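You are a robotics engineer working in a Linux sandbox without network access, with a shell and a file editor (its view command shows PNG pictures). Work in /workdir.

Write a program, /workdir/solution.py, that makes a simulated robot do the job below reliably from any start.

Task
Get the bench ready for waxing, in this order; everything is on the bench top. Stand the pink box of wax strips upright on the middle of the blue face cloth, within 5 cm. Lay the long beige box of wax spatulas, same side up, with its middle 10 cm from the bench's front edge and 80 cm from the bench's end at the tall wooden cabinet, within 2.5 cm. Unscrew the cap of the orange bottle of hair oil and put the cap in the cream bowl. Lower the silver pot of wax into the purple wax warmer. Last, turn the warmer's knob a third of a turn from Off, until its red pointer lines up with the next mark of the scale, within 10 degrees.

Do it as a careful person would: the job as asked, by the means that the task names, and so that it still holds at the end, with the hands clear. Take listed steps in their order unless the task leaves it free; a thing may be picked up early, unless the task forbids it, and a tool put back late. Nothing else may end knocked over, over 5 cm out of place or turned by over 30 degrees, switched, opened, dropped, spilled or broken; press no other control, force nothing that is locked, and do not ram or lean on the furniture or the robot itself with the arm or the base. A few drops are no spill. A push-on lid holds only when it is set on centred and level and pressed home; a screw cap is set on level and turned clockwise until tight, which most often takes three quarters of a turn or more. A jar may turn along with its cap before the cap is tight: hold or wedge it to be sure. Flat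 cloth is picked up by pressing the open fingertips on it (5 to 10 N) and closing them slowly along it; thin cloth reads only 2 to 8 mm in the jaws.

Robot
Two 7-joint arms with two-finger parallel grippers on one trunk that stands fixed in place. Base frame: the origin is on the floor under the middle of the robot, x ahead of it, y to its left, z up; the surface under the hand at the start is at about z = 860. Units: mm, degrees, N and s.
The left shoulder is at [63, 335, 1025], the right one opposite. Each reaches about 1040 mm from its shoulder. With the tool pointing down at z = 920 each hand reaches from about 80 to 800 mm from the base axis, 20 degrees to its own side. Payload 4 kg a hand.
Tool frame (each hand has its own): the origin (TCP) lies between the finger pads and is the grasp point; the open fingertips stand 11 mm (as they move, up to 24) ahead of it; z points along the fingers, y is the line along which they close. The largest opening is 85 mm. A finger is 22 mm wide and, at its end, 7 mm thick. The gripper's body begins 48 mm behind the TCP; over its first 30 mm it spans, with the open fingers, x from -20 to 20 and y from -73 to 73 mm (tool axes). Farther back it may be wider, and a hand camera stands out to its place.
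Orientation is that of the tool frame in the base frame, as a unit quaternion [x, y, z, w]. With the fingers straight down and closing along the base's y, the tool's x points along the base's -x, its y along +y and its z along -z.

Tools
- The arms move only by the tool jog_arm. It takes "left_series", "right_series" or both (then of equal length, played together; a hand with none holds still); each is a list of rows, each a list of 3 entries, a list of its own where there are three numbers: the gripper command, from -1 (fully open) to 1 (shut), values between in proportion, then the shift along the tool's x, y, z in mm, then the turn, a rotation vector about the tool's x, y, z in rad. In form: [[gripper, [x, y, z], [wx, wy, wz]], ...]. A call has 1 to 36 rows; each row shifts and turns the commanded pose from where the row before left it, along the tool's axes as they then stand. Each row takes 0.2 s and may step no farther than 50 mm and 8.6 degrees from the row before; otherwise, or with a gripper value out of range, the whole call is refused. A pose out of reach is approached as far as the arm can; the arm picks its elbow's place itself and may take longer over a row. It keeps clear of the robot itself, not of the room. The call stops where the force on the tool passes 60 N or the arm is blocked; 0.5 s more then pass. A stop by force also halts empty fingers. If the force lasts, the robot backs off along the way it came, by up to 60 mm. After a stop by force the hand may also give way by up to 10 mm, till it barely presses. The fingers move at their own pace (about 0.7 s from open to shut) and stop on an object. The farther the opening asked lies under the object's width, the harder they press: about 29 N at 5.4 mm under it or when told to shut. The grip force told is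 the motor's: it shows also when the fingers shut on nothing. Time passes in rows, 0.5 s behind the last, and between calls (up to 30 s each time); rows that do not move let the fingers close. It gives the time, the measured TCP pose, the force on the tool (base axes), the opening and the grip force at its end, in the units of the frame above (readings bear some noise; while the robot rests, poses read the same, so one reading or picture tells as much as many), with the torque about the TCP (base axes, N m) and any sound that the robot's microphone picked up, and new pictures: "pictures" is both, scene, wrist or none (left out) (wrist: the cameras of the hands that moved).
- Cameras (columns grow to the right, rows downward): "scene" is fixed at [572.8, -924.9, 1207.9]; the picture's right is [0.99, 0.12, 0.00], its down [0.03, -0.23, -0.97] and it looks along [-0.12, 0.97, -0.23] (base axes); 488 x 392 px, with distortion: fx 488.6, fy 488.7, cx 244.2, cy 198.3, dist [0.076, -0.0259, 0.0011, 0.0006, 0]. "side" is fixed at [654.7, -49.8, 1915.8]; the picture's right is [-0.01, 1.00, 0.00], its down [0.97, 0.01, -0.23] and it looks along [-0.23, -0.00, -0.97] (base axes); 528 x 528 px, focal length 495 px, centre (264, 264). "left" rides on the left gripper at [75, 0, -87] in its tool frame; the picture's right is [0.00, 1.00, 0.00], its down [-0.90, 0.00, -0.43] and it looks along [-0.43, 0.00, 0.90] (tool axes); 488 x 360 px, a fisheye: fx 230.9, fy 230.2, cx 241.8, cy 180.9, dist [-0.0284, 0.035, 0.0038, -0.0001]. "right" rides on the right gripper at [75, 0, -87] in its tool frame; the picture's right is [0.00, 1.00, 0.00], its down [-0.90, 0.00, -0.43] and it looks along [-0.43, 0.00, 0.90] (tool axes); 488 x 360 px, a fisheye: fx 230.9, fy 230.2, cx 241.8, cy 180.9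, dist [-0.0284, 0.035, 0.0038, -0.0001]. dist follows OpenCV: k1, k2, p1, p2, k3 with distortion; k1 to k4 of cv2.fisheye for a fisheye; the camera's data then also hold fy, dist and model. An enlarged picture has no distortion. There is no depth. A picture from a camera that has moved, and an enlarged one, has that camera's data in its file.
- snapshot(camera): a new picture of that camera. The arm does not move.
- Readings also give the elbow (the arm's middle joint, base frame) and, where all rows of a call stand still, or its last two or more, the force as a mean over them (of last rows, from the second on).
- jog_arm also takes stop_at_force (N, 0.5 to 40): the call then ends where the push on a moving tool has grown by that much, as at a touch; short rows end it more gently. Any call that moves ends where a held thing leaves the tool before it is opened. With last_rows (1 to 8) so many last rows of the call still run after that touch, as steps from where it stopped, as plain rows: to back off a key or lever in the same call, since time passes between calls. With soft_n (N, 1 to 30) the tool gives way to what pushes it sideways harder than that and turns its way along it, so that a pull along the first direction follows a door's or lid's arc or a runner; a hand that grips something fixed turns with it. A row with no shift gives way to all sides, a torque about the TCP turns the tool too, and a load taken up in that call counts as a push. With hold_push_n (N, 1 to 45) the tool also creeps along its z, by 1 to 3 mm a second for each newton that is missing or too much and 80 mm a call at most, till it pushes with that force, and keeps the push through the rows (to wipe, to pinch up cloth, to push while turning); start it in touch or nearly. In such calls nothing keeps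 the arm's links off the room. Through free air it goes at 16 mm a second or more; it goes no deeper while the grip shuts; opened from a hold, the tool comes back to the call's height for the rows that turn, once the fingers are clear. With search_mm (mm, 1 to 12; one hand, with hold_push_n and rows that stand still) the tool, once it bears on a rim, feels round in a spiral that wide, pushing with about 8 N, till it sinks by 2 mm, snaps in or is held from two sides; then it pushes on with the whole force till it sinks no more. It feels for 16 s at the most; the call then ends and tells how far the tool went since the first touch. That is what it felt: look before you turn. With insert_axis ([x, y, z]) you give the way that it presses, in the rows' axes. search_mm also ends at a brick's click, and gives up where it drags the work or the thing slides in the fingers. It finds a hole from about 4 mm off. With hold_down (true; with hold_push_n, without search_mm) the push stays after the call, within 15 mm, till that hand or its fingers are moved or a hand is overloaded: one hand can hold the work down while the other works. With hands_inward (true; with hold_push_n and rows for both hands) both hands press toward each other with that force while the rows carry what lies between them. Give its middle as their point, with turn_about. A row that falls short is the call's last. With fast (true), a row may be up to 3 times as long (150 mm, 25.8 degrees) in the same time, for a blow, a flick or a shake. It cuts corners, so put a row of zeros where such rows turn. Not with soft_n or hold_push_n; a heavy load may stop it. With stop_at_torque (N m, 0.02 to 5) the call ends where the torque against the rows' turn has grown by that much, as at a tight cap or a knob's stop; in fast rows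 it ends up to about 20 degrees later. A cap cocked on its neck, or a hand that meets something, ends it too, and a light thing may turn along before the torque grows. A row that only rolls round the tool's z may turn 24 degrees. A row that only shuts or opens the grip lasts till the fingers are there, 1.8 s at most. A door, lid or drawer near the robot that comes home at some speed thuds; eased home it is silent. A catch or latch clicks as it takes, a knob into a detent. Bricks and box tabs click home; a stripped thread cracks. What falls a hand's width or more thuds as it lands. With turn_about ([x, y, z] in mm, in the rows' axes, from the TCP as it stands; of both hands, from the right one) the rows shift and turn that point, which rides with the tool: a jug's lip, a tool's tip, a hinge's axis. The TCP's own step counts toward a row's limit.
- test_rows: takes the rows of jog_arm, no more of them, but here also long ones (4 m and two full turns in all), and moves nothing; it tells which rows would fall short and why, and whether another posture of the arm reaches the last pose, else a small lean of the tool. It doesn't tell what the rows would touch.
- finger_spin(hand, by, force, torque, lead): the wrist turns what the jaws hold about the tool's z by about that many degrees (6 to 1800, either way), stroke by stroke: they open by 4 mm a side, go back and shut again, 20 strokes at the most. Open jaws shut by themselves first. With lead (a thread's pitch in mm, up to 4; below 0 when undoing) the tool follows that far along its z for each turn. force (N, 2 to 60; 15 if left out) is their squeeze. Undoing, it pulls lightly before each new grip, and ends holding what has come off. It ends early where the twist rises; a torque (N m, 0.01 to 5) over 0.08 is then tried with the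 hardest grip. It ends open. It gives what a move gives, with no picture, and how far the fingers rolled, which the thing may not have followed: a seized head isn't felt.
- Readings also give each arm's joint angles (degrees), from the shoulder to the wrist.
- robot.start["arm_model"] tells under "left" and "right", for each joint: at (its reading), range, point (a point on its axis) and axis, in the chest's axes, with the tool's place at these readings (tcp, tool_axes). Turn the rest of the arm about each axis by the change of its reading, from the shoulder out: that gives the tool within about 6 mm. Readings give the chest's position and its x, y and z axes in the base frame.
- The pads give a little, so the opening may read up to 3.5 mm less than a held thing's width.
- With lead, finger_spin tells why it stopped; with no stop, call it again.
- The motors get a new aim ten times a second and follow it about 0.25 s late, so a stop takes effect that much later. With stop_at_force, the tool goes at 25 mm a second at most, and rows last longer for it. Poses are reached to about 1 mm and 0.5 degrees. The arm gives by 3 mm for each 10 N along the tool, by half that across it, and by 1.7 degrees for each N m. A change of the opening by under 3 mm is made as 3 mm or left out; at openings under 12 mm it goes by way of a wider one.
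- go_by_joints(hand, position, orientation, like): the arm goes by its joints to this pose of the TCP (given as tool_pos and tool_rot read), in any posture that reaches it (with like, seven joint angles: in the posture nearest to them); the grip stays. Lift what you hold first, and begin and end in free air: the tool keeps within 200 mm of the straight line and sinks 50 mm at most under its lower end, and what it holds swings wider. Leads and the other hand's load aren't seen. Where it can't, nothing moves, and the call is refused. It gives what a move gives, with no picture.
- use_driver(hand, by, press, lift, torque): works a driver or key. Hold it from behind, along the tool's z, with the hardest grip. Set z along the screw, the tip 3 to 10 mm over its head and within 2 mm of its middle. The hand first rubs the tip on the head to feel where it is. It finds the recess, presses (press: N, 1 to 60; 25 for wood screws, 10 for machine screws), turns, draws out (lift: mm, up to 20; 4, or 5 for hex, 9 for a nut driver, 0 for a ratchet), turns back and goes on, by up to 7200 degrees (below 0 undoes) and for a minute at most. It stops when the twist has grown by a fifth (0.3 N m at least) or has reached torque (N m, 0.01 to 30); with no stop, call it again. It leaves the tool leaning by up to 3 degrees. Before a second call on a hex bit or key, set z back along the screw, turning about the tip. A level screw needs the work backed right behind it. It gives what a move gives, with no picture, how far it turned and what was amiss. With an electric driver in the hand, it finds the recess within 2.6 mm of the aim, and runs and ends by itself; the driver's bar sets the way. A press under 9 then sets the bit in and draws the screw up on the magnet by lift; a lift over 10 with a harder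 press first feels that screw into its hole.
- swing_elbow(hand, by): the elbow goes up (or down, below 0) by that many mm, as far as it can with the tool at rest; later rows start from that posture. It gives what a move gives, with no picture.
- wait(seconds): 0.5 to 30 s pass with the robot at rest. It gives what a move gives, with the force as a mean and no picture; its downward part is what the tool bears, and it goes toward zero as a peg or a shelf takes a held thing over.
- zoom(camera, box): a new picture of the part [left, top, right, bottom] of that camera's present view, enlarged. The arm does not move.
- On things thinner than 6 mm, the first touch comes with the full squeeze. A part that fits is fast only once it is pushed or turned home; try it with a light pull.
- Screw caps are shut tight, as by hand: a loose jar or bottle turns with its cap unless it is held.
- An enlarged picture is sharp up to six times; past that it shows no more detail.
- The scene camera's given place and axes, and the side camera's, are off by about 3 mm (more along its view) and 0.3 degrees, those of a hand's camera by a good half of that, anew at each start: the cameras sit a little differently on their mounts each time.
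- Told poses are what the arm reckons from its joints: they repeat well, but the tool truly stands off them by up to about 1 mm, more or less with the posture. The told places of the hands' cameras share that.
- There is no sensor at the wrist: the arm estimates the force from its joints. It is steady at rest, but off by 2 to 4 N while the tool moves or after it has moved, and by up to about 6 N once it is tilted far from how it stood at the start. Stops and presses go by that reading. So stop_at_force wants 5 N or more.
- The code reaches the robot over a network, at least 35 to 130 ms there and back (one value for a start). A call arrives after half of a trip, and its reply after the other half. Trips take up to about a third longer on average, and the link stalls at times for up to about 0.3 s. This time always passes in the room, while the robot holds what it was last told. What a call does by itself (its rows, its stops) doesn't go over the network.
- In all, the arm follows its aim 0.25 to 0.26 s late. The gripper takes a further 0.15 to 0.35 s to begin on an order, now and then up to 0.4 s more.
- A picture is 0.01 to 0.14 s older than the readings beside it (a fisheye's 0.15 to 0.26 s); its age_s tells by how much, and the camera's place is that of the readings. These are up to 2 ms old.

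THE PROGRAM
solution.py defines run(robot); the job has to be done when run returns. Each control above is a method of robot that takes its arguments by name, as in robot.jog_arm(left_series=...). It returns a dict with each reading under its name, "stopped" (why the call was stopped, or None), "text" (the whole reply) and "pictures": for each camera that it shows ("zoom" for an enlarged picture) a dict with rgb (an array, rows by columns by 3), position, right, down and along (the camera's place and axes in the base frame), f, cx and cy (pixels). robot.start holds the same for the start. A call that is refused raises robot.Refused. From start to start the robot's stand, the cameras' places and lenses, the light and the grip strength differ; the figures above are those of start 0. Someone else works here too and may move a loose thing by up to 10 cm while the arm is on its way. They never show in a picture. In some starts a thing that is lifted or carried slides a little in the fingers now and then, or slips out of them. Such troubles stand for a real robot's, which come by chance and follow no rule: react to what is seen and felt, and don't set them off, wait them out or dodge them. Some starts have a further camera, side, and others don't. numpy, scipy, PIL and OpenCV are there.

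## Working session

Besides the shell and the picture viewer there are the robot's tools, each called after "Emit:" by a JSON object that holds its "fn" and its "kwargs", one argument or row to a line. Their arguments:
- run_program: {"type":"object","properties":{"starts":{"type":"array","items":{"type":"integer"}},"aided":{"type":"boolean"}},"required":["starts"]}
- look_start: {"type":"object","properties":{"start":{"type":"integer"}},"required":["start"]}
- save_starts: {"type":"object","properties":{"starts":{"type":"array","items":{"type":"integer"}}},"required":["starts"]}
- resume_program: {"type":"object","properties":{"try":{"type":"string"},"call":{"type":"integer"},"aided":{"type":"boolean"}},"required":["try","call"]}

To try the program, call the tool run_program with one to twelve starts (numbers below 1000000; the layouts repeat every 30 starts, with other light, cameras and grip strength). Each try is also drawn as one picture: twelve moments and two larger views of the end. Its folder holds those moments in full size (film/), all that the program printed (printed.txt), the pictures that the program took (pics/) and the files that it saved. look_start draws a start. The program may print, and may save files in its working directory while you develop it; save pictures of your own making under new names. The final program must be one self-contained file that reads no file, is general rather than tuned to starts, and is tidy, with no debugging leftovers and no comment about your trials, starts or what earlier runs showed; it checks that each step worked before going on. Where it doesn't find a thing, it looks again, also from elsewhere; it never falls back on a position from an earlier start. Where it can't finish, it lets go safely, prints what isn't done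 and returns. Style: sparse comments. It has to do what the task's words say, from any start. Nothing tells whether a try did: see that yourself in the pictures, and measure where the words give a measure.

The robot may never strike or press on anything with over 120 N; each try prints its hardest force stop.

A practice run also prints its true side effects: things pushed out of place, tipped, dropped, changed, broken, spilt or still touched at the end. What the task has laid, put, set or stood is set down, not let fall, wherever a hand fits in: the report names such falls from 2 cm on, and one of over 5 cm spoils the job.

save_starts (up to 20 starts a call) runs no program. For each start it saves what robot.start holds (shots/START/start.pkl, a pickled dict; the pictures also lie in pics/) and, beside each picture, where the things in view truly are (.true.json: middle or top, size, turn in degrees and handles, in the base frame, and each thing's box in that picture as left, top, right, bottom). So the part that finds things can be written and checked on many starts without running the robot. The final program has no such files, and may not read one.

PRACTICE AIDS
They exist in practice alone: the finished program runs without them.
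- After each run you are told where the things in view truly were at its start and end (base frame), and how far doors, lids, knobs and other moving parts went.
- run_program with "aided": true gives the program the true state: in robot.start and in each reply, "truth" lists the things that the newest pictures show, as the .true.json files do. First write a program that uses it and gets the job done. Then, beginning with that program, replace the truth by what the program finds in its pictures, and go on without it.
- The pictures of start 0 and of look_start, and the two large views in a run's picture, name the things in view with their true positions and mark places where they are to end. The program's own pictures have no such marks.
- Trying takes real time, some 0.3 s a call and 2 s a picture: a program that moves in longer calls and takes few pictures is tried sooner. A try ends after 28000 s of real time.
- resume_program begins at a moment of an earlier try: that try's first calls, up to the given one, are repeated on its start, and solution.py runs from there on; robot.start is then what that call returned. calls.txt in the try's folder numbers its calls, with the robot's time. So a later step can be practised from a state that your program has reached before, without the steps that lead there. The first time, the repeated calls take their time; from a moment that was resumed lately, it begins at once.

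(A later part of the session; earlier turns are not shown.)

Emit:
{"fn": "run_program", "kwargs": {
  "starts": [10,11,12,13,14,15,16,17,18,19],
  "aided": true
}}

```text
start 10: the program ran to its end; ended at 165 s after 111 calls; force stops 0; side effects: none; picture: runs/009_start10/film.png
truly, at the start (base frame, mm): wax strips box middle [390.0, 170.0, 935.0], turned -90.0 degrees; face cloth middle [411.0, 449.0, 863.0], its own corners [[256.0, 608.0, 863.0], [253.0, 305.0, 863.0], [557.0, 297.0, 863.0], [559.0, 599.0, 866.0]], 100% lying open; wax spatulas box middle [430.0, -20.0, 885.0], turned -90.0 degrees; grooming bench front top [395.0, -370.0, 860.0], turned -90.0 degrees; hair oil bottle middle [530.0, -220.0, 940.0], turned -90.0 degrees; wax pot middle [582.0, 100.0, 889.0], turned -90.0 degrees; wax warmer top [850.0, 60.0, 920.0], turned -90.0 degrees; wax warmer dial middle [757.0, 60.0, 895.0], turned to 0.0 degrees (shut 0.0, open 240.0); hair oil bottle cap middle [530.0, -220.0, 1015.0], turned -90.0 degrees; lather bowl middle [500.0, -350.0, 883.0], turned -90.0 degrees; hair piece middle [622.0, 287.0, 863.0], its own corners [[585.0, 408.0, 863.0], [591.0, 167.0, 863.0], [651.0, 166.0, 864.0], [646.0, 407.0, 863.0]], 100% lying open
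truly, at the end (base frame, mm): wax strips box middle [411.0, 441.0, 935.0], turned -90.0 degrees; face cloth middle [415.0, 496.0, 871.0], its own corners [[257.0, 612.0, 863.0], [371.0, 374.0, 864.0], [457.0, 356.0, 863.0], [560.0, 599.0, 866.0]], 65% lying open; wax spatulas box middle [430.0, -20.0, 885.0], turned -90.0 degrees; grooming bench front top [395.0, -370.0, 860.0], turned -90.0 degrees; hair oil bottle middle [530.0, -220.0, 940.0], turned -90.0 degrees; wax pot middle [582.0, 100.0, 889.0], turned -90.0 degrees; wax warmer top [850.0, 60.0, 920.0], turned -90.0 degrees; wax warmer dial middle [757.0, 60.0, 895.0], turned to 0.0 degrees (shut 0.0, open 240.0); hair oil bottle cap middle [530.0, -220.0, 1015.0], turned -90.0 degrees; lather bowl middle [500.0, -350.0, 883.0], turned -90.0 degrees; eye serum bottle cap middle [600.0, 450.0, 945.0], turned -90.0 degrees; eye serum bottle middle [600.0, 450.0, 905.0], turned -90.0 degrees
truly, parts that move: wax warmer dial turns from 0 (shut) to 240 (open) degrees: 0 at the start, 0 to 0 on the way, 0 at the end; beauty fridge door turns from 0 (shut) to 110 (open) degrees: 0 at the start, 0 to 0 on the way, 0 at the end; face roller stone turns from 0 (shut) to 360 (open) degrees: 7.1 at the start, 7.1 to 7.1 on the way, 7.1 at the end; beauty fridge switch turns from -8 (shut) to 8 (open) degrees: -8 at the start, -8 to -8 on the way, -8 at the end; steam nozzle turns from 0 (shut) to 40 (open) degrees: -0 at the start, -0 to -0 on the way, -0 at the end; right glasses arm turns from 0 (shut) to 88 (open) degrees: -0 at the start, -0 to -0 on the way, -0 at the end; left glasses arm turns from 0 (shut) to 88 (open) degrees: -0 at the start, -0 to -0 on the way, -0 at the end; make-up mirror head turns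 from 0 (shut) to 180 (open) degrees: 12 at the start, 12 to 12 on the way, 12 at the end
Trying again: the face cloth is not where it was
Trying again: the face cloth is not where it was
Stopped, because the face cloth is nowhere to be seen. Not done: stand the box of wax strips on the face cloth; lay the box of spatulas in its place; unscrew the bottle's cap and put it in the bowl; lower the pot into the warmer; turn the warmer's knob; check that the boxes have stayed in place

start 11: the program ran to its end; ended at 267 s after 166 calls; force stops 0; side effects: hair oil/cap tipped; picture: runs/009_start11/film.png
truly, at the start (base frame, mm): wax strips box middle [390.0, 120.0, 935.0], turned -90.0 degrees; face cloth middle [411.0, 399.0, 863.0], its own corners [[256.0, 558.0, 863.0], [253.0, 255.0, 863.0], [557.0, 247.0, 863.0], [559.0, 549.0, 866.0]], 100% lying open; wax spatulas box middle [430.0, -70.0, 885.0], turned -90.0 degrees; grooming bench front top [395.0, -420.0, 860.0], turned -90.0 degrees; hair oil bottle middle [530.0, -270.0, 940.0], turned -90.0 degrees; wax pot middle [582.0, 50.0, 889.0], turned -90.0 degrees; wax warmer top [850.0, 10.0, 920.0], turned -90.0 degrees; wax warmer dial middle [757.0, 10.0, 895.0], turned to 0.0 degrees (shut 0.0, open 240.0); hair oil bottle cap middle [530.0, -270.0, 1015.0], turned -90.0 degrees; lather bowl middle [500.0, -400.0, 883.0], turned -90.0 degrees; hair piece middle [622.0, 237.0, 863.0], its own corners [[585.0, 358.0, 863.0], [591.0, 117.0, 863.0], [651.0, 116.0, 864.0], [646.0, 357.0, 863.0]], 100% lying open; heated hair roller middle [650.0, -450.0, 891.0], turned -90.0 degrees; eye serum bottle cap middle [600.0, 400.0, 945.0], turned -90.0 degrees
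truly, at the end (base frame, mm): wax strips box middle [410.0, 401.0, 940.0], turned -90.0 degrees; face cloth middle [411.0, 399.0, 863.0], its own corners [[256.0, 558.0, 863.0], [253.0, 255.0, 863.0], [557.0, 247.0, 863.0], [559.0, 549.0, 866.0]], 100% lying open; wax spatulas box middle [373.0, -258.0, 885.0], turned -90.0 degrees; grooming bench front top [395.0, -420.0, 860.0], turned -90.0 degrees; hair oil bottle middle [528.0, -269.0, 940.0], turned -91.0 degrees; wax pot middle [582.0, 50.0, 889.0], turned -90.0 degrees; wax warmer top [850.0, 10.0, 920.0], turned -90.0 degrees; wax warmer dial middle [757.0, 10.0, 895.0], turned to 0.0 degrees (shut 0.0, open 240.0); hair oil bottle cap middle [599.0, -170.0, 875.0], turned 79.0 degrees; roller set switch middle [770.0, -313.0, 883.0], turned to -8.0 degrees (shut -8.0, open 8.0); roller set lid middle [849.0, -225.0, 971.0], turned to -0.0 degrees (shut 0.0, open 85.0); lather bowl middle [500.0, -400.0, 883.0], turned -90.0 degrees; heated roller set middle [850.0, -225.0, 896.0], turned -90.0 degrees; heated hair roller middle [650.0, -450.0, 891.0], turned -90.0 degrees; heated hair roller middle [880.0, -224.0, 938.0], turned -90.0 degrees; heated hair roller middle [880.0, -182.0, 938.0], turned -90.0 degrees
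truly, parts that move: wax warmer dial turns from 0 (shut) to 240 (open) degrees: 0 at the start, 0 to 0 on the way, 0 at the end; beauty fridge door turns from 0 (shut) to 110 (open) degrees: 0 at the start, 0 to 0 on the way, 0 at the end; face roller stone turns from 0 (shut) to 360 (open) degrees: 7.1 at the start, 7.1 to 7.1 on the way, 7.1 at the end; beauty fridge switch turns from -8 (shut) to 8 (open) degrees: -8 at the start, -8 to -8 on the way, -8 at the end; roller set switch turns from -8 (shut) to 8 (open) degrees: -8 at the start, -8 to -8 on the way, -8 at the end; make-up mirror head turns from 0 (shut) to 180 (open) degrees: 12 at the start, 12 to 12 on the way, 12 at the end; roller set lid turns from 0 (shut) to 85 (open) degrees: -0 at the start, -0 to -0 on the way, -0 at the end; left glasses arm turns from 0 (shut) to 88 (open) degrees: -0 at the start, -0 to -0 on the way, -0 at the end
Trying again: the box of wax spatulas has moved
Could not draw back: the right arm fell short
Could not draw back: the left arm was stopped: stopped in row 6 (left hand): the arm was blocked (hand on the other arm); the commanded pose is now the measured one
Stopped, because it did not hold. Not done: unscrew the bottle's cap and put it in the bowl; lower the pot into the warmer; turn the warmer's knob; check that the boxes have stayed in place

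start 12: the program ran to its end; ended at 263 s after 141 calls; force stops 0; side effects: none; picture: runs/009_start12/film.png
truly, at the start (base frame, mm): wax strips box middle [340.0, 70.0, 935.0], turned -90.0 degrees; face cloth middle [361.0, 349.0, 863.0], its own corners [[206.0, 508.0, 863.0], [203.0, 205.0, 863.0], [507.0, 197.0, 863.0], [509.0, 499.0, 866.0]], 100% lying open; wax spatulas box middle [380.0, -120.0, 885.0], turned -90.0 degrees; grooming bench front top [345.0, -470.0, 860.0], turned -90.0 degrees; hair oil bottle middle [480.0, -320.0, 940.0], turned -90.0 degrees; wax pot middle [532.0, 0.0, 889.0], turned -90.0 degrees; wax warmer top [800.0, -40.0, 920.0], turned -90.0 degrees; wax warmer dial middle [706.0, -40.0, 895.0], turned to 0.0 degrees (shut 0.0, open 240.0); hair oil bottle cap middle [480.0, -320.0, 1015.0], turned -90.0 degrees; hair piece middle [572.0, 187.0, 863.0], its own corners [[535.0, 308.0, 863.0], [541.0, 67.0, 863.0], [601.0, 66.0, 864.0], [596.0, 307.0, 863.0]], 100% lying open; lather bowl middle [450.0, -450.0, 883.0], turned -90.0 degrees; eye serum bottle cap middle [550.0, 350.0, 945.0], turned -90.0 degrees; eye serum bottle middle [550.0, 350.0, 905.0], turned -90.0 degrees; steam nozzle middle [788.0, 140.0, 1079.0], turned to -0.0 degrees (shut 0.0, open 40.0); steamer water tank middle [728.0, 139.0, 927.0], turned -90.0 degrees; beauty fridge door middle [662.0, 374.0, 1031.0], turned to 0.0 degrees (shut 0.0, open 110.0)
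truly, at the end (base frame, mm): wax strips box middle [358.0, 349.0, 940.0], turned -90.0 degrees; face cloth middle [361.0, 349.0, 863.0], its own corners [[206.0, 508.0, 863.0], [203.0, 205.0, 863.0], [507.0, 197.0, 863.0], [509.0, 499.0, 866.0]], 100% lying open; wax spatulas box middle [319.0, -301.0, 885.0], turned -90.0 degrees; grooming bench front top [345.0, -470.0, 860.0], turned -90.0 degrees; hair oil bottle middle [479.0, -321.0, 940.0], turned -90.0 degrees; wax pot middle [782.0, -42.0, 949.0], turned -81.0 degrees; wax warmer top [801.0, -39.0, 920.0], turned -91.0 degrees; wax warmer dial middle [708.0, -38.0, 895.0], turned to 120.2 degrees (shut 0.0, open 240.0); eye serum bottle cap middle [550.0, 350.0, 945.0], turned -90.0 degrees; lather bowl middle [450.0, -450.0, 883.0], turned -90.0 degrees; hair oil bottle cap middle [450.0, -451.0, 874.0], turned 78.0 degrees; eye serum bottle middle [550.0, 350.0, 905.0], turned -90.0 degrees; beauty fridge door middle [662.0, 374.0, 1031.0], turned to 0.0 degrees (shut 0.0, open 110.0); jade face roller middle [527.0, 431.0, 870.0], turned -10.0 degrees; hair piece middle [572.0, 187.0, 863.0], its own corners [[535.0, 308.0, 863.0], [541.0, 67.0, 863.0], [601.0, 66.0, 864.0], [596.0, 307.0, 863.0]], 100% lying open
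truly, parts that move: wax warmer dial turns from 0 (shut) to 240 (open) degrees: 0 at the start, 0 to 120.3 on the way, 120.2 at the end; steam nozzle turns from 0 (shut) to 40 (open) degrees: -0 at the start, -0 to -0 on the way, -0 at the end; beauty fridge door turns from 0 (shut) to 110 (open) degrees: 0 at the start, 0 to 0 on the way, 0 at the end; roller set lid turns from 0 (shut) to 85 (open) degrees: -0 at the start, -0 to -0 on the way, -0 at the end; face roller stone turns from 0 (shut) to 360 (open) degrees: 7.1 at the start, 7 to 7.1 on the way, 7 at the end; beauty fridge switch turns from -8 (shut) to 8 (open) degrees: -8 at the start, -8 to -8 on the way, -8 at the end; roller set switch turns from -8 (shut) to 8 (open) degrees: -8 at the start, -8 to -8 on the way, -8 at the end; left glasses arm turns from 0 (shut) to 88 (open) degrees: -0 at the start, -0 to -0 on the way, -0 at the end
The bench is ready.

start 13: the program ran to its end; ended at 292 s after 179 calls; force stops 0; side effects: none; picture: runs/009_start13/film.png
truly, at the start (base frame, mm): wax strips box middle [440.0, 70.0, 935.0], turned -90.0 degrees; face cloth middle [461.0, 349.0, 863.0], its own corners [[306.0, 508.0, 863.0], [303.0, 205.0, 863.0], [607.0, 197.0, 863.0], [609.0, 499.0, 866.0]], 100% lying open; wax spatulas box middle [480.0, -120.0, 885.0], turned -90.0 degrees; grooming bench front top [445.0, -470.0, 860.0], turned -90.0 degrees; hair oil bottle middle [580.0, -320.0, 940.0], turned -90.0 degrees; wax pot middle [632.0, 0.0, 889.0], turned -90.0 degrees; wax warmer top [900.0, -40.0, 920.0], turned -90.0 degrees; wax warmer dial middle [806.0, -40.0, 895.0], turned to 0.0 degrees (shut 0.0, open 240.0); hair oil bottle cap middle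 [580.0, -320.0, 1015.0], turned -90.0 degrees; lather bowl middle [550.0, -450.0, 883.0], turned -90.0 degrees; hair piece middle [672.0, 187.0, 863.0], its own corners [[635.0, 308.0, 863.0], [641.0, 67.0, 863.0], [701.0, 66.0, 864.0], [696.0, 307.0, 863.0]], 100% lying open; eye serum bottle cap middle [650.0, 350.0, 945.0], turned -90.0 degrees; heated hair roller middle [700.0, -500.0, 891.0], turned -90.0 degrees; eye serum bottle middle [650.0, 350.0, 905.0], turned -90.0 degrees; steamer water tank middle [828.0, 139.0, 927.0], turned -90.0 degrees; steam nozzle middle [888.0, 140.0, 1079.0], turned to -0.0 degrees (shut 0.0, open 40.0)
truly, at the end (base frame, mm): wax strips box middle [460.0, 350.0, 940.0], turned -90.0 degrees; face cloth middle [461.0, 349.0, 863.0], its own corners [[306.0, 508.0, 863.0], [303.0, 205.0, 863.0], [607.0, 197.0, 863.0], [609.0, 499.0, 866.0]], 100% lying open; wax spatulas box middle [419.0, -304.0, 885.0], turned -90.0 degrees; grooming bench front top [445.0, -470.0, 860.0], turned -90.0 degrees; hair oil bottle middle [581.0, -320.0, 940.0], turned -90.0 degrees; wax pot middle [881.0, -36.0, 949.0], turned -100.0 degrees; wax warmer top [900.0, -40.0, 920.0], turned -90.0 degrees; wax warmer dial middle [806.0, -41.0, 895.0], turned to 119.6 degrees (shut 0.0, open 240.0); lather bowl middle [550.0, -450.0, 883.0], turned -90.0 degrees; hair oil bottle cap middle [550.0, -454.0, 874.0], turned -102.0 degrees; eye serum bottle cap middle [650.0, 350.0, 945.0], turned -90.0 degrees
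truly, parts that move: wax warmer dial turns from 0 (shut) to 240 (open) degrees: 0 at the start, 0 to 119.6 on the way, 119.6 at the end; steam nozzle turns from 0 (shut) to 40 (open) degrees: -0 at the start, -0 to -0 on the way, -0 at the end; beauty fridge door turns from 0 (shut) to 110 (open) degrees: 0 at the start, 0 to 0 on the way, 0 at the end; face roller stone turns from 0 (shut) to 360 (open) degrees: 7.1 at the start, 7 to 7.1 on the way, 7 at the end; beauty fridge switch turns from -8 (shut) to 8 (open) degrees: -8 at the start, -8 to -8 on the way, -8 at the end; roller set switch turns from -8 (shut) to 8 (open) degrees: -8 at the start, -8 to -8 on the way, -8 at the end; roller set lid turns from 0 (shut) to 85 (open) degrees: -0 at the start, -0 to -0 on the way, -0 at the end; make-up mirror head turns from 0 (shut) to 180 (open) degrees: 12 at the start, 12 to 12 on the way, 12 at the end
Trying again: the box of wax spatulas has moved
Trying again: it slipped out of the fingers
The bench is ready.

start 14: the program ran to its end; ended at 365 s after 224 calls; force stops 0; side effects: none; picture: runs/009_start14/film.png
truly, at the start (base frame, mm): wax strips box middle [390.0, 170.0, 935.0], turned -90.0 degrees; face cloth middle [411.0, 449.0, 863.0], its own corners [[256.0, 608.0, 863.0], [253.0, 305.0, 863.0], [557.0, 297.0, 863.0], [559.0, 599.0, 866.0]], 100% lying open; wax spatulas box middle [430.0, -20.0, 885.0], turned -90.0 degrees; grooming bench front top [395.0, -370.0, 860.0], turned -90.0 degrees; hair oil bottle middle [530.0, -220.0, 940.0], turned -90.0 degrees; wax pot middle [582.0, 100.0, 889.0], turned -90.0 degrees; wax warmer top [850.0, 60.0, 920.0], turned -90.0 degrees; wax warmer dial middle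 [757.0, 60.0, 895.0], turned to 0.0 degrees (shut 0.0, open 240.0); hair oil bottle cap middle [530.0, -220.0, 1015.0], turned -90.0 degrees; lather bowl middle [500.0, -350.0, 883.0], turned -90.0 degrees
truly, at the end (base frame, mm): wax strips box middle [410.0, 450.0, 940.0], turned -91.0 degrees; face cloth middle [411.0, 449.0, 863.0], its own corners [[256.0, 608.0, 863.0], [253.0, 305.0, 863.0], [557.0, 297.0, 863.0], [559.0, 599.0, 866.0]], 100% lying open; wax spatulas box middle [370.0, -203.0, 885.0], turned -90.0 degrees; grooming bench front top [395.0, -370.0, 860.0], turned -90.0 degrees; hair oil bottle middle [530.0, -220.0, 940.0], turned -90.0 degrees; wax pot middle [841.0, 46.0, 949.0], turned -34.0 degrees; wax warmer top [851.0, 62.0, 920.0], turned -91.0 degrees; wax warmer dial middle [757.0, 64.0, 895.0], turned to 118.6 degrees (shut 0.0, open 240.0); lather bowl middle [500.0, -350.0, 883.0], turned -90.0 degrees; hair oil bottle cap middle [501.0, -351.0, 874.0], turned -102.0 degrees; eye serum bottle cap middle [600.0, 450.0, 945.0], turned -90.0 degrees
truly, parts that move: wax warmer dial turns from 0 (shut) to 240 (open) degrees: 0 at the start, 0 to 118.6 on the way, 118.6 at the end; beauty fridge door turns from 0 (shut) to 110 (open) degrees: 0 at the start, 0 to 0 on the way, 0 at the end; face roller stone turns from 0 (shut) to 360 (open) degrees: 7.1 at the start, 7.1 to 7.1 on the way, 7.1 at the end; beauty fridge switch turns from -8 (shut) to 8 (open) degrees: -8 at the start, -8 to -8 on the way, -8 at the end; steam nozzle turns from 0 (shut) to 40 (open) degrees: -0 at the start, -0 to -0 on the way, -0 at the end; roller set switch turns from -8 (shut) to 8 (open) degrees: -8 at the start, -8 to -8 on the way,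 -8 at the end; roller set lid turns from 0 (shut) to 85 (open) degrees: -0 at the start, -0 to -0 on the way, -0 at the end; make-up mirror head turns from 0 (shut) to 180 (open) degrees: 12 at the start, 12 to 12 on the way, 12 at the end
Trying again: it slipped out of the fingers
Trying again: the box of wax spatulas has moved
Trying again: it slipped out of the fingers
The bench is ready.

start 15: the program ran to its end; ended at 314 s after 176 calls; force stops 0; side effects: none; picture: runs/009_start15/film.png
truly, at the start (base frame, mm): wax strips box middle [390.0, 120.0, 935.0], turned -90.0 degrees; face cloth middle [411.0, 399.0, 863.0], its own corners [[256.0, 558.0, 863.0], [253.0, 255.0, 863.0], [557.0, 247.0, 863.0], [559.0, 549.0, 866.0]], 100% lying open; wax spatulas box middle [430.0, -70.0, 885.0], turned -90.0 degrees; grooming bench front top [395.0, -420.0, 860.0], turned -90.0 degrees; hair oil bottle middle [530.0, -270.0, 940.0], turned -90.0 degrees; wax pot middle [582.0, 50.0, 889.0], turned -90.0 degrees; wax warmer top [850.0, 10.0, 920.0], turned -90.0 degrees; wax warmer dial middle [757.0, 10.0, 895.0], turned to 0.0 degrees (shut 0.0, open 240.0); hair oil bottle cap middle [530.0, -270.0, 1015.0], turned -90.0 degrees; lather bowl middle [500.0, -400.0, 883.0], turned -90.0 degrees; hair piece middle [622.0, 237.0, 863.0], its own corners [[585.0, 358.0, 863.0], [591.0, 117.0, 863.0], [651.0, 116.0, 864.0], [646.0, 357.0, 863.0]], 100% lying open; heated hair roller middle [650.0, -450.0, 891.0], turned -90.0 degrees; eye serum bottle cap middle [600.0, 400.0, 945.0], turned -90.0 degrees
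truly, at the end (base frame, mm): wax strips box middle [410.0, 402.0, 940.0], turned -90.0 degrees; face cloth middle [411.0, 399.0, 863.0], its own corners [[256.0, 558.0, 863.0], [253.0, 255.0, 863.0], [557.0, 247.0, 863.0], [559.0, 549.0, 866.0]], 100% lying open; wax spatulas box middle [371.0, -252.0, 885.0], turned -90.0 degrees; grooming bench front top [395.0, -420.0, 860.0], turned -90.0 degrees; hair oil bottle middle [531.0, -270.0, 940.0], turned -90.0 degrees; wax pot middle [830.0, 10.0, 949.0], turned -85.0 degrees; wax warmer top [850.0, 10.0, 920.0], turned -90.0 degrees; wax warmer dial middle [757.0, 10.0, 895.0], turned to 0.0 degrees (shut 0.0, open 240.0); steam nozzle middle [838.0, 190.0, 1079.0], turned to -0.0 degrees (shut 0.0, open 40.0); steamer water tank middle [778.0, 189.0, 927.0], turned -90.0 degrees; wax warmer middle [847.0, 10.0, 911.0], turned -90.0 degrees; face steamer switch middle [870.0, 138.0, 925.0], turned to -8.0 degrees (shut -8.0, open 8.0); hair piece middle [622.0, 237.0, 863.0], its own corners [[585.0, 358.0, 863.0], [591.0, 117.0, 863.0], [651.0, 116.0, 864.0], [646.0, 357.0, 863.0]], 100% lying open; heated hair roller middle [880.0, -140.0, 938.0], turned -90.0 degrees; face steamer middle [835.0, 190.0, 957.0], turned -90.0 degrees; roller set lid middle [849.0, -225.0, 971.0], turned to -0.0 degrees (shut 0.0, open 85.0)
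truly, parts that move: wax warmer dial turns from 0 (shut) to 240 (open) degrees: 0 at the start, 0 to 0 on the way, 0 at the end; beauty fridge door turns from 0 (shut) to 110 (open) degrees: 0 at the start, 0 to 0 on the way, 0 at the end; face roller stone turns from 0 (shut) to 360 (open) degrees: 7.1 at the start, 7 to 7.1 on the way, 7 at the end; left top bench drawer slides from 0 (shut) to 360 (open) mm: 0 at the start, 0 to 0 on the way, 0 at the end; beauty fridge switch turns from -8 (shut) to 8 (open) degrees: -8 at the start, -8 to -8 on the way, -8 at the end; roller set switch turns from -8 (shut) to 8 (open) degrees: -8 at the start, -8 to -8 on the way, -8 at the end; middle top bench drawer slides from 0 (shut) to 360 (open) mm: 0 at the start, 0 to 0 on the way, 0 at the end; middle centre bench drawer slides from 0 (shut) to 360 (open) mm: 0 at the start, 0 to 0 on the way, 0 at the end
Trying again: the wax warmer is not where it was
Trying again: the wax warmer is not where it was
Trying again: the wax warmer is not where it was
Trying again: the wax warmer is not where it was
Stopped, because the wax warmer is not where it was. Not done: turn the warmer's knob; check that the boxes have stayed in place

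start 16: the program ran to its end; ended at 297 s after 155 calls; force stops 0; side effects: none; picture: runs/009_start16/film.png
truly, at the start (base frame, mm): wax strips box middle [440.0, 70.0, 935.0], turned -90.0 degrees; face cloth middle [461.0, 349.0, 863.0], its own corners [[306.0, 508.0, 863.0], [303.0, 205.0, 863.0], [607.0, 197.0, 863.0], [609.0, 499.0, 866.0]], 100% lying open; wax spatulas box middle [480.0, -120.0, 885.0], turned -90.0 degrees; grooming bench front top [445.0, -470.0, 860.0], turned -90.0 degrees; hair oil bottle middle [580.0, -320.0, 940.0], turned -90.0 degrees; wax pot middle [632.0, 0.0, 889.0], turned -90.0 degrees; wax warmer top [900.0, -40.0, 920.0], turned -90.0 degrees; wax warmer dial middle [806.0, -40.0, 895.0], turned to 0.0 degrees (shut 0.0, open 240.0); hair oil bottle cap middle [580.0, -320.0, 1015.0], turned -90.0 degrees; lather bowl middle [550.0, -450.0, 883.0], turned -90.0 degrees; hair piece middle [672.0, 187.0, 863.0], its own corners [[635.0, 308.0, 863.0], [641.0, 67.0, 863.0], [701.0, 66.0, 864.0], [696.0, 307.0, 863.0]], 100% lying open
truly, at the end (base frame, mm): wax strips box middle [458.0, 350.0, 940.0], turned -90.0 degrees; face cloth middle [461.0, 349.0, 863.0], its own corners [[306.0, 508.0, 863.0], [303.0, 205.0, 863.0], [607.0, 197.0, 863.0], [609.0, 499.0, 866.0]], 100% lying open; wax spatulas box middle [418.0, -305.0, 885.0], turned -90.0 degrees; grooming bench front top [445.0, -470.0, 860.0], turned -90.0 degrees; hair oil bottle middle [581.0, -320.0, 940.0], turned -90.0 degrees; wax pot middle [881.0, -43.0, 949.0], turned -85.0 degrees; wax warmer top [900.0, -40.0, 920.0], turned -90.0 degrees; wax warmer dial middle [807.0, -39.0, 895.0], turned to 120.0 degrees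 (shut 0.0, open 240.0); lather bowl middle [550.0, -450.0, 883.0], turned -90.0 degrees; eye serum bottle cap middle [650.0, 350.0, 945.0], turned -90.0 degrees; hair oil bottle cap middle [550.0, -452.0, 874.0], turned 78.0 degrees
truly, parts that move: wax warmer dial turns from 0 (shut) to 240 (open) degrees: 0 at the start, 0 to 120 on the way, 120 at the end; beauty fridge door turns from 0 (shut) to 110 (open) degrees: 0 at the start, 0 to 0 on the way, 0 at the end; face roller stone turns from 0 (shut) to 360 (open) degrees: 7.1 at the start, 7 to 7.1 on the way, 7 at the end; left top bench drawer slides from 0 (shut) to 360 (open) mm: 0 at the start, 0 to 0 on the way, 0 at the end; beauty fridge switch turns from -8 (shut) to 8 (open) degrees: -8 at the start, -8 to -8 on the way, -8 at the end; roller set switch turns from -8 (shut) to 8 (open) degrees: -8 at the start, -8 to -8 on the way, -8 at the end; middle top bench drawer slides from 0 (shut) to 360 (open) mm: 0 at the start, 0 to 0 on the way, 0 at the end; middle centre bench drawer slides from 0 (shut) to 360 (open) mm: 0 at the start, 0 to 0 on the way, 0 at the end
The bench is ready.

start 17: the program ran to its end; ended at 249 s after 155 calls; force stops 0; side effects: none; picture: runs/009_start17/film.png
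truly, at the start (base frame, mm): wax strips box middle [390.0, 170.0, 935.0], turned -90.0 degrees; face cloth middle [411.0, 449.0, 863.0], its own corners [[256.0, 608.0, 863.0], [253.0, 305.0, 863.0], [557.0, 297.0, 863.0], [559.0, 599.0, 866.0]], 100% lying open; wax spatulas box middle [430.0, -20.0, 885.0], turned -90.0 degrees; grooming bench front top [395.0, -370.0, 860.0], turned -90.0 degrees; hair oil bottle middle [530.0, -220.0, 940.0], turned -90.0 degrees; wax pot middle [582.0, 100.0, 889.0], turned -90.0 degrees; wax warmer top [850.0, 60.0, 920.0], turned -90.0 degrees; wax warmer dial middle [757.0, 60.0, 895.0], turned to 0.0 degrees (shut 0.0, open 240.0); hair oil bottle cap middle [530.0, -220.0, 1015.0], turned -90.0 degrees; lather bowl middle [500.0, -350.0, 883.0], turned -90.0 degrees; hair piece middle [622.0, 287.0, 863.0], its own corners [[585.0, 408.0, 863.0], [591.0, 167.0, 863.0], [651.0, 166.0, 864.0], [646.0, 407.0, 863.0]], 100% lying open
truly, at the end (base frame, mm): wax strips box middle [408.0, 453.0, 940.0], turned -90.0 degrees; face cloth middle [411.0, 449.0, 863.0], its own corners [[256.0, 608.0, 863.0], [253.0, 305.0, 863.0], [557.0, 297.0, 863.0], [559.0, 599.0, 866.0]], 100% lying open; wax spatulas box middle [371.0, -207.0, 885.0], turned -90.0 degrees; grooming bench front top [395.0, -370.0, 860.0], turned -90.0 degrees; hair oil bottle middle [529.0, -219.0, 940.0], turned -90.0 degrees; wax pot middle [582.0, 100.0, 889.0], turned -90.0 degrees; wax warmer top [850.0, 60.0, 920.0], turned -90.0 degrees; wax warmer dial middle [757.0, 60.0, 895.0], turned to 0.0 degrees (shut 0.0, open 240.0); hair oil bottle cap middle [632.0, -154.0, 870.0], turned -84.0 degrees; roller set switch middle [770.0, -263.0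, 883.0], turned to -8.0 degrees (shut -8.0, open 8.0); roller set lid middle [849.0, -175.0, 971.0], turned to -0.0 degrees (shut 0.0, open 85.0); lather bowl middle [500.0, -350.0, 883.0], turned -90.0 degrees; heated roller set middle [850.0, -175.0, 896.0], turned -90.0 degrees; heated hair roller middle [650.0, -400.0, 891.0], turned -90.0 degrees; heated hair roller middle [880.0, -174.0, 938.0], turned -90.0 degrees; heated hair roller middle [880.0, -132.0, 938.0], turned -90.0 degrees
truly, parts that move: wax warmer dial turns from 0 (shut) to 240 (open) degrees: 0 at the start, 0 to 0 on the way, 0 at the end; beauty fridge door turns from 0 (shut) to 110 (open) degrees: 0 at the start, 0 to 0 on the way, 0 at the end; face roller stone turns from 0 (shut) to 360 (open) degrees: 7.1 at the start, 7 to 7.1 on the way, 7 at the end; beauty fridge switch turns from -8 (shut) to 8 (open) degrees: -8 at the start, -8 to -8 on the way, -8 at the end; roller set switch turns from -8 (shut) to 8 (open) degrees: -8 at the start, -8 to -8 on the way, -8 at the end; make-up mirror head turns from 0 (shut) to 180 (open) degrees: 12 at the start, 12 to 12 on the way, 12 at the end; roller set lid turns from 0 (shut) to 85 (open) degrees: -0 at the start, -0 to -0 on the way, -0 at the end; make-up mirror light button slides from 0 (shut) to 3 (open) mm: -0 at the start, -0 to -0 on the way, -0 at the end
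Could not draw back: the right arm fell short
Stopped, because it did not hold. Not done: unscrew the bottle's cap and put it in the bowl; lower the pot into the warmer; turn the warmer's knob; check that the boxes have stayed in place

start 18: the program ran to its end; ended at 262 s after 141 calls; force stops 0; side effects: none; picture: runs/009_start18/film.png
truly, at the start (base frame, mm): wax strips box middle [390.0, 120.0, 935.0], turned -90.0 degrees; face cloth middle [411.0, 399.0, 863.0], its own corners [[256.0, 558.0, 863.0], [253.0, 255.0, 863.0], [557.0, 247.0, 863.0], [559.0, 549.0, 866.0]], 100% lying open; wax spatulas box middle [430.0, -70.0, 885.0], turned -90.0 degrees; grooming bench front top [395.0, -420.0, 860.0], turned -90.0 degrees; hair oil bottle middle [530.0, -270.0, 940.0], turned -90.0 degrees; wax pot middle [582.0, 50.0, 889.0], turned -90.0 degrees; wax warmer top [850.0, 10.0, 920.0], turned -90.0 degrees; wax warmer dial middle [757.0, 10.0, 895.0], turned to 0.0 degrees (shut 0.0, open 240.0); hair oil bottle cap middle [530.0, -270.0, 1015.0], turned -90.0 degrees; lather bowl middle [500.0, -400.0, 883.0], turned -90.0 degrees; heated hair roller middle [650.0, -450.0, 891.0], turned -90.0 degrees; hair piece middle [622.0, 237.0, 863.0], its own corners [[585.0, 358.0, 863.0], [591.0, 117.0, 863.0], [651.0, 116.0, 864.0], [646.0, 357.0, 863.0]], 100% lying open; eye serum bottle cap middle [600.0, 400.0, 945.0], turned -90.0 degrees
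truly, at the end (base frame, mm): wax strips box middle [412.0, 402.0, 940.0], turned -89.0 degrees; face cloth middle [411.0, 399.0, 863.0], its own corners [[256.0, 558.0, 863.0], [253.0, 255.0, 863.0], [557.0, 247.0, 863.0], [559.0, 549.0, 866.0]], 100% lying open; wax spatulas box middle [370.0, -251.0, 885.0], turned -90.0 degrees; grooming bench front top [395.0, -420.0, 860.0], turned -90.0 degrees; hair oil bottle middle [530.0, -270.0, 940.0], turned -90.0 degrees; wax pot middle [834.0, 7.0, 949.0], turned -83.0 degrees; wax warmer top [850.0, 10.0, 920.0], turned -90.0 degrees; wax warmer dial middle [756.0, 10.0, 895.0], turned to 119.1 degrees (shut 0.0, open 240.0); lather bowl middle [500.0, -400.0, 883.0], turned -90.0 degrees; hair oil bottle cap middle [501.0, -402.0, 874.0], turned 77.0 degrees; eye serum bottle cap middle [600.0, 400.0, 945.0], turned -90.0 degrees; eye serum bottle middle [600.0, 400.0, 905.0], turned -90.0 degrees
truly, parts that move: wax warmer dial turns from 0 (shut) to 240 (open) degrees: 0 at the start, 0 to 119.1 on the way, 119.1 at the end; beauty fridge door turns from 0 (shut) to 110 (open) degrees: 0 at the start, 0 to 0 on the way, 0 at the end; face roller stone turns from 0 (shut) to 360 (open) degrees: 7.1 at the start, 7.1 to 7.1 on the way, 7.1 at the end; beauty fridge switch turns from -8 (shut) to 8 (open) degrees: -8 at the start, -8 to -8 on the way, -8 at the end; roller set switch turns from -8 (shut) to 8 (open) degrees: -8 at the start, -8 to -8 on the way, -8 at the end; left glasses arm turns from 0 (shut) to 88 (open) degrees: -0 at the start, -0 to -0 on the way, -0 at the end; right glasses arm turns from 0 (shut) to 88 (open) degrees: -0 at the start, -0 to -0 on the way, -0 at the end; make-up mirror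 head turns from 0 (shut) to 180 (open) degrees: 12 at the start, 12 to 12 on the way, 12 at the end
The bench is ready.

start 19: the program ran to its end; ended at 335 s after 191 calls; force stops 0; side effects: none; picture: runs/009_start19/film.png
truly, at the start (base frame, mm): wax strips box middle [390.0, 170.0, 935.0], turned -90.0 degrees; face cloth middle [411.0, 449.0, 863.0], its own corners [[256.0, 608.0, 863.0], [253.0, 305.0, 863.0], [557.0, 297.0, 863.0], [559.0, 599.0, 866.0]], 100% lying open; wax spatulas box middle [430.0, -20.0, 885.0], turned -90.0 degrees; grooming bench front top [395.0, -370.0, 860.0], turned -90.0 degrees; hair oil bottle middle [530.0, -220.0, 940.0], turned -90.0 degrees; wax pot middle [582.0, 100.0, 889.0], turned -90.0 degrees; wax warmer top [850.0, 60.0, 920.0], turned -90.0 degrees; wax warmer dial middle [757.0, 60.0, 895.0], turned to 0.0 degrees (shut 0.0, open 240.0); hair oil bottle cap middle [530.0, -220.0, 1015.0], turned -90.0 degrees; lather bowl middle [500.0, -350.0, 883.0], turned -90.0 degrees; heated hair roller middle [650.0, -400.0, 891.0], turned -90.0 degrees; hair piece middle [622.0, 287.0, 863.0], its own corners [[585.0, 408.0, 863.0], [591.0, 167.0, 863.0], [651.0, 166.0, 864.0], [646.0, 407.0, 863.0]], 100% lying open
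truly, at the end (base frame, mm): wax strips box middle [412.0, 449.0, 940.0], turned -90.0 degrees; face cloth middle [411.0, 449.0, 863.0], its own corners [[256.0, 608.0, 863.0], [253.0, 305.0, 863.0], [557.0, 297.0, 863.0], [559.0, 599.0, 866.0]], 100% lying open; wax spatulas box middle [372.0, -207.0, 885.0], turned -90.0 degrees; grooming bench front top [395.0, -370.0, 860.0], turned -90.0 degrees; hair oil bottle middle [530.0, -220.0, 940.0], turned -90.0 degrees; wax pot middle [835.0, 61.0, 949.0], turned -82.0 degrees; wax warmer top [850.0, 61.0, 920.0], turned -90.0 degrees; wax warmer dial middle [757.0, 61.0, 895.0], turned to 118.7 degrees (shut 0.0, open 240.0); lather bowl middle [500.0, -350.0, 883.0], turned -90.0 degrees; hair oil bottle cap middle [502.0, -349.0, 874.0], turned -102.0 degrees; eye serum bottle cap middle [600.0, 450.0, 945.0], turned -90.0 degrees
truly, parts that move: wax warmer dial turns from 0 (shut) to 240 (open) degrees: 0 at the start, 0 to 118.7 on the way, 118.7 at the end; beauty fridge door turns from 0 (shut) to 110 (open) degrees: 0 at the start, 0 to 0 on the way, 0 at the end; face roller stone turns from 0 (shut) to 360 (open) degrees: 7.1 at the start, 7 to 7.1 on the way, 7 at the end; beauty fridge switch turns from -8 (shut) to 8 (open) degrees: -8 at the start, -8 to -8 on the way, -8 at the end; roller set switch turns from -8 (shut) to 8 (open) degrees: -8 at the start, -8 to -8 on the way, -8 at the end; make-up mirror head turns from 0 (shut) to 180 (open) degrees: 12 at the start, 12 to 12 on the way, 12 at the end; roller set lid turns from 0 (shut) to 85 (open) degrees: -0 at the start, -0 to -0 on the way, -0 at the end; make-up mirror light button slides from 0 (shut) to 3 (open) mm: -0 at the start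, -0 to -0 on the way, -0 at the end
Trying again: the wax warmer is not where it was
Trying again: the wax warmer is not where it was
The bench is ready.
```

```bash
cd /workdir; cut -c1-200 runs/009_start10/log.txt | sed -n 14,75p
```

```text
19     find bowl [ 502.9 -349.9  906.     0.     0.     0. ] score 0.67 ERR [2.9 0.1] z 883.0 yaw -90.0 tilt 0
19     find wax pot [600.   98.8 918.    0.    0.    0. ] score 0.84 ERR [ 1.  -1.2] z 889.0 yaw -90.0 tilt 0
19     find wax warmer [855.7  61.1 962.    2.1   0.    0. ] score 0.72 ERR [5.7 1.1] z 920.0 yaw -90.0 tilt None
34 see_from<attempt<stand_strips l [ 411.7  460.2 1195.1] F [ 0.1 -2.7  0.6] w 85.1 0.1 J [ -6   9  20  69  -3 102 114]
34   look v004 l see_from<attempt<stand_strips
34     find face cloth [412.4 449.8 864.   -1.5   0.    0. ] score 0.78 ERR [1.4 0.8] z 863.0 yaw None tilt None
37 see_from<see_carton<attempt l [ 391.4  169.8 1120.5] F [ 4.  -3.4  0.7] w 85.1 0.2 J [24  8 -3 84  1 88 63]
37   look v005 l see_from<see_carton<attempt
37     find box of wax strips [ 390.7  170.7 1010.    90.     0.     0. ] score 0.75 ERR [0.7 0.7] z 935.0 yaw -90.0 tilt 0
40 move_carton<attempt<stand_strips l [ 391.3  169.7 1037.3] F [ 1.6 -3.6  2.2] w 85.1 0.0 J [23  9 -3 98  1 72 64]
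40   look v006 l move_carton<attempt<stand_strips
40     judge box of wax strips [ 390.3  170.3 1010.    90.2    0.     0. ] score 0.76 ERR [0.3 0.3] z 935.0 yaw -90.0 tilt 0
43 move_carton<attempt<stand_strips l [390.3 171.1 985.9] F [ 1.8 -1.3  2.5] w 85.1 0.1 J [ 22  12  -3 105   1  63  64]
43   look v007 l move_carton<attempt<stand_strips
43     judge box of wax strips [ 390.5  170.1 1010.    89.9    0.     0. ] score 0.74 ERR [0.5 0.1] z 935.0 yaw -90.0 tilt 0
46 grip<move_carton<attempt l [390.3 171.1 986. ] F [ 1.8 -1.3  2.5] w 29.6 5.8 J [ 22  12  -3 105   1  63  64]
47    TRUTH wax strips box [390.0, 170.0, 935.0] -> [390.0, 170.0, 959.0] -90.0 0
47 move_carton<attempt<stand_strips l [ 390.8  170.9 1010.3] F [-0.1 -2.4 -1.5] w 29.6 5.6 J [ 22  10  -4 102   0  68  64]
51    TRUTH wax strips box [390.0, 170.0, 959.0] -> [411.0, 444.0, 935.0] -90.0 0
51    TRUTH face cloth [411.0, 449.0, 863.0] -> [415.0, 496.0, 871.0] None None
51 move_carton<attempt<stand_strips l [ 411.7  451.  1009.9] F [ 1.1 -4.   1.5] w 29.6 4.8 J [ -9  11  12 101  -2  68 112]
52 move_carton<attempt<stand_strips l [ 411.5  450.5 1009.1] F [ 0.8 -3.7  1.2] w 29.6 7.0 J [ -9  11  12 102  -2  68 112] stopped in row 3 (left hand): the force on the tool changed by as much as was
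54    TRUTH wax strips box [411.0, 444.0, 936.0] -> [411.0, 441.0, 935.0] -90.0 0
54 grip<move_carton<attempt l [ 412.   450.9 1010.1] F [ 0.2 -3.8  0.8] w 84.8 0.0 J [ -9  11  12 101  -2  68 112]
55 move_carton<attempt<stand_strips l [ 411.7  450.3 1080.2] F [ 1.3 -1.   0.4] w 84.8 0.2 J [ -9   8  12  91  -2  81 111]
57 see_from<attempt<stand_strips l [ 413.4  460.3 1194.7] F [ 1.5 -2.2  1.9] w 84.8 0.0 J [-11   9  13  69  -2 102 113]
57   look v008 l see_from<attempt<stand_strips
57     NOTFOUND face cloth [400.4 453.3 864.   -4.8   0.    0. ] score 0.24 ERR [-14.6 -42.7] z 871.0 yaw None tilt None
57 PRINT Trying again: the face cloth is not where it was
58 let_go<stand_strips l [ 413.2  460.2 1194.8] F [ 1.3 -2.5  2.1] w 84.8 0.1 J [-11  10  13  69  -2 102 113]
59 let_go<search<place_of l [ 413.2  460.2 1194.8] F [ 1.4 -2.6  2.3] w 84.8 0.0 J [-11  10  13  69  -2 102 113]
63 lookout<park<search l [ 300.8  299.6 1199.2] F [ 2.4 -3.3  3. ] w 84.8 0.1 J [-19 -34 -11 107 -10  75   8]
64 let_go<search<place_of r [ 298.6 -298.9 1200. ] F [ 1.   1.4 -3. ] w 85.1 0.1 J [ -3 -33  -7 107  -2  73  -4]
65 lookout<park<search r [ 299.9 -299.8 1199.8] F [ 0.8  2.  -1. ] w 85.1 0.0 J [ -3 -33  -6 107  -2  73  -3]
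66 lookout<search<place_of r [ 300.7 -300.2 1200. ] F [ 0.1  1.2 -1.9] w 85.1 0.1 J [ -3 -32  -6 107  -2  74  -4]
66   look v009 r search<place_of<see_from
68 lookout<search<place_of r [ 299.7 -199.5 1200.2] F [-1.  -0.3 -0.5] w 85.1 0.1 J [ -9 -30 -28 102  -3  74 -19]
68   look v010 r search<place_of<see_from
69 lookout<park<search r [ 300.3 -300.2 1199.2] F [ 0.2  2.1 -0.8] w 85.1 0.1 J [ -2 -32  -5 107  -2  73  -3]
69     NOTFOUND face cloth [418.6 548.1 864.   61.7   0.    0. ] score 0.33 ERR [ 3.6 52.1] z 871.0 yaw None tilt None
70 lookout<search<place_of l [ 299.6  300.6 1200.5] F [ 2.4 -2.8  3.3] w 84.8 0.0 J [-18 -34  -9 107 -11  74   9]
70   look v011 l search<place_of<see_from
72 lookout<search<place_of l [ 300.2  199.3 1199.5] F [ 1.9 -1.9  1.6] w 84.8 0.0 J [-24 -35 -30 103 -13  75  -6]
72   look v012 l search<place_of<see_from
74 lookout<park<search l [ 300.   300.5 1200. ] F [ 0.9 -4.4  1.1] w 84.8 0.0 J [-18 -33 -10 107 -10  75   9]
74     NOTFOUND face cloth [402.1 452.1 864.   86.7   0.    0. ] score 0.22 ERR [-12.9 -43.9] z 871.0 yaw None tilt None
76 lookout<search<place_of r [ 449.9 -199.3 1200.4] F [ 0.8  0.7 -0.6] w 85.1 0.0 J [ -7  -8 -30  93   9  65 -25]
76   look v013 r search<place_of<see_from
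78 lookout<search<place_of r [ 450.4 -101.  1199.9] F [ 1.6  0.3 -2.2] w 85.1 0.0 J [  2   3 -45  85  27  72 -51]
78   look v014 r search<place_of<see_from
81 lookout<park<search r [ 299.1 -299.2 1200.2] F [ 2.1  2.9 -0.7] w 85.1 0.0 J [  3 -32  -5 107   2  74  -8]
81     NOTFOUND face cloth [425.2 528.2 864.   43.8   0.    0. ] score 0.36 ERR [10.2 32.2] z 871.0 yaw None tilt None
83 lookout<search<place_of l [ 430.4  150.  1200.4] F [ 2.  -3.4  0.9] w 84.8 0.1 J [-40 -12 -62  90   2  66 -24]
83   look v015 l search<place_of<see_from
85 lookout<search<place_of l [ 430.6   50.8 1199.2] F [ 0.9 -2.   2.2] w 84.8 0.0 J [-68 -19 -93  81  -3  70 -30]
85   look v016 l search<place_of<see_from
88 lookout<park<search l [ 300.5  299.7 1199.5] F [ 2.3 -3.5  1.9] w 84.8 0.1 J [-12 -33  -8 107  -7  74   4]
88     NOTFOUND face cloth [402.4 454.7 864.   85.8   0.    0. ] score 0.31 ERR [-12.6 -41.3] z 871.0 yaw None tilt None
90 lookout<search<place_of r [ 379.9 -520.5 1199.8] F [ 0.3  2.3 -1.6] w 85.1 0.1 J [ 17 -18  46  96  -3  69  32]
90   look v017 r search<place_of<see_from
92 lookout<search<place_of r [ 378.9 -419.8 1199.6] F [ 0.6  0.  -2. ] w 85.1 0.0 J [ 11 -22  22 102   2  67  12]
92   look v018 r search<place_of<see_from
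```

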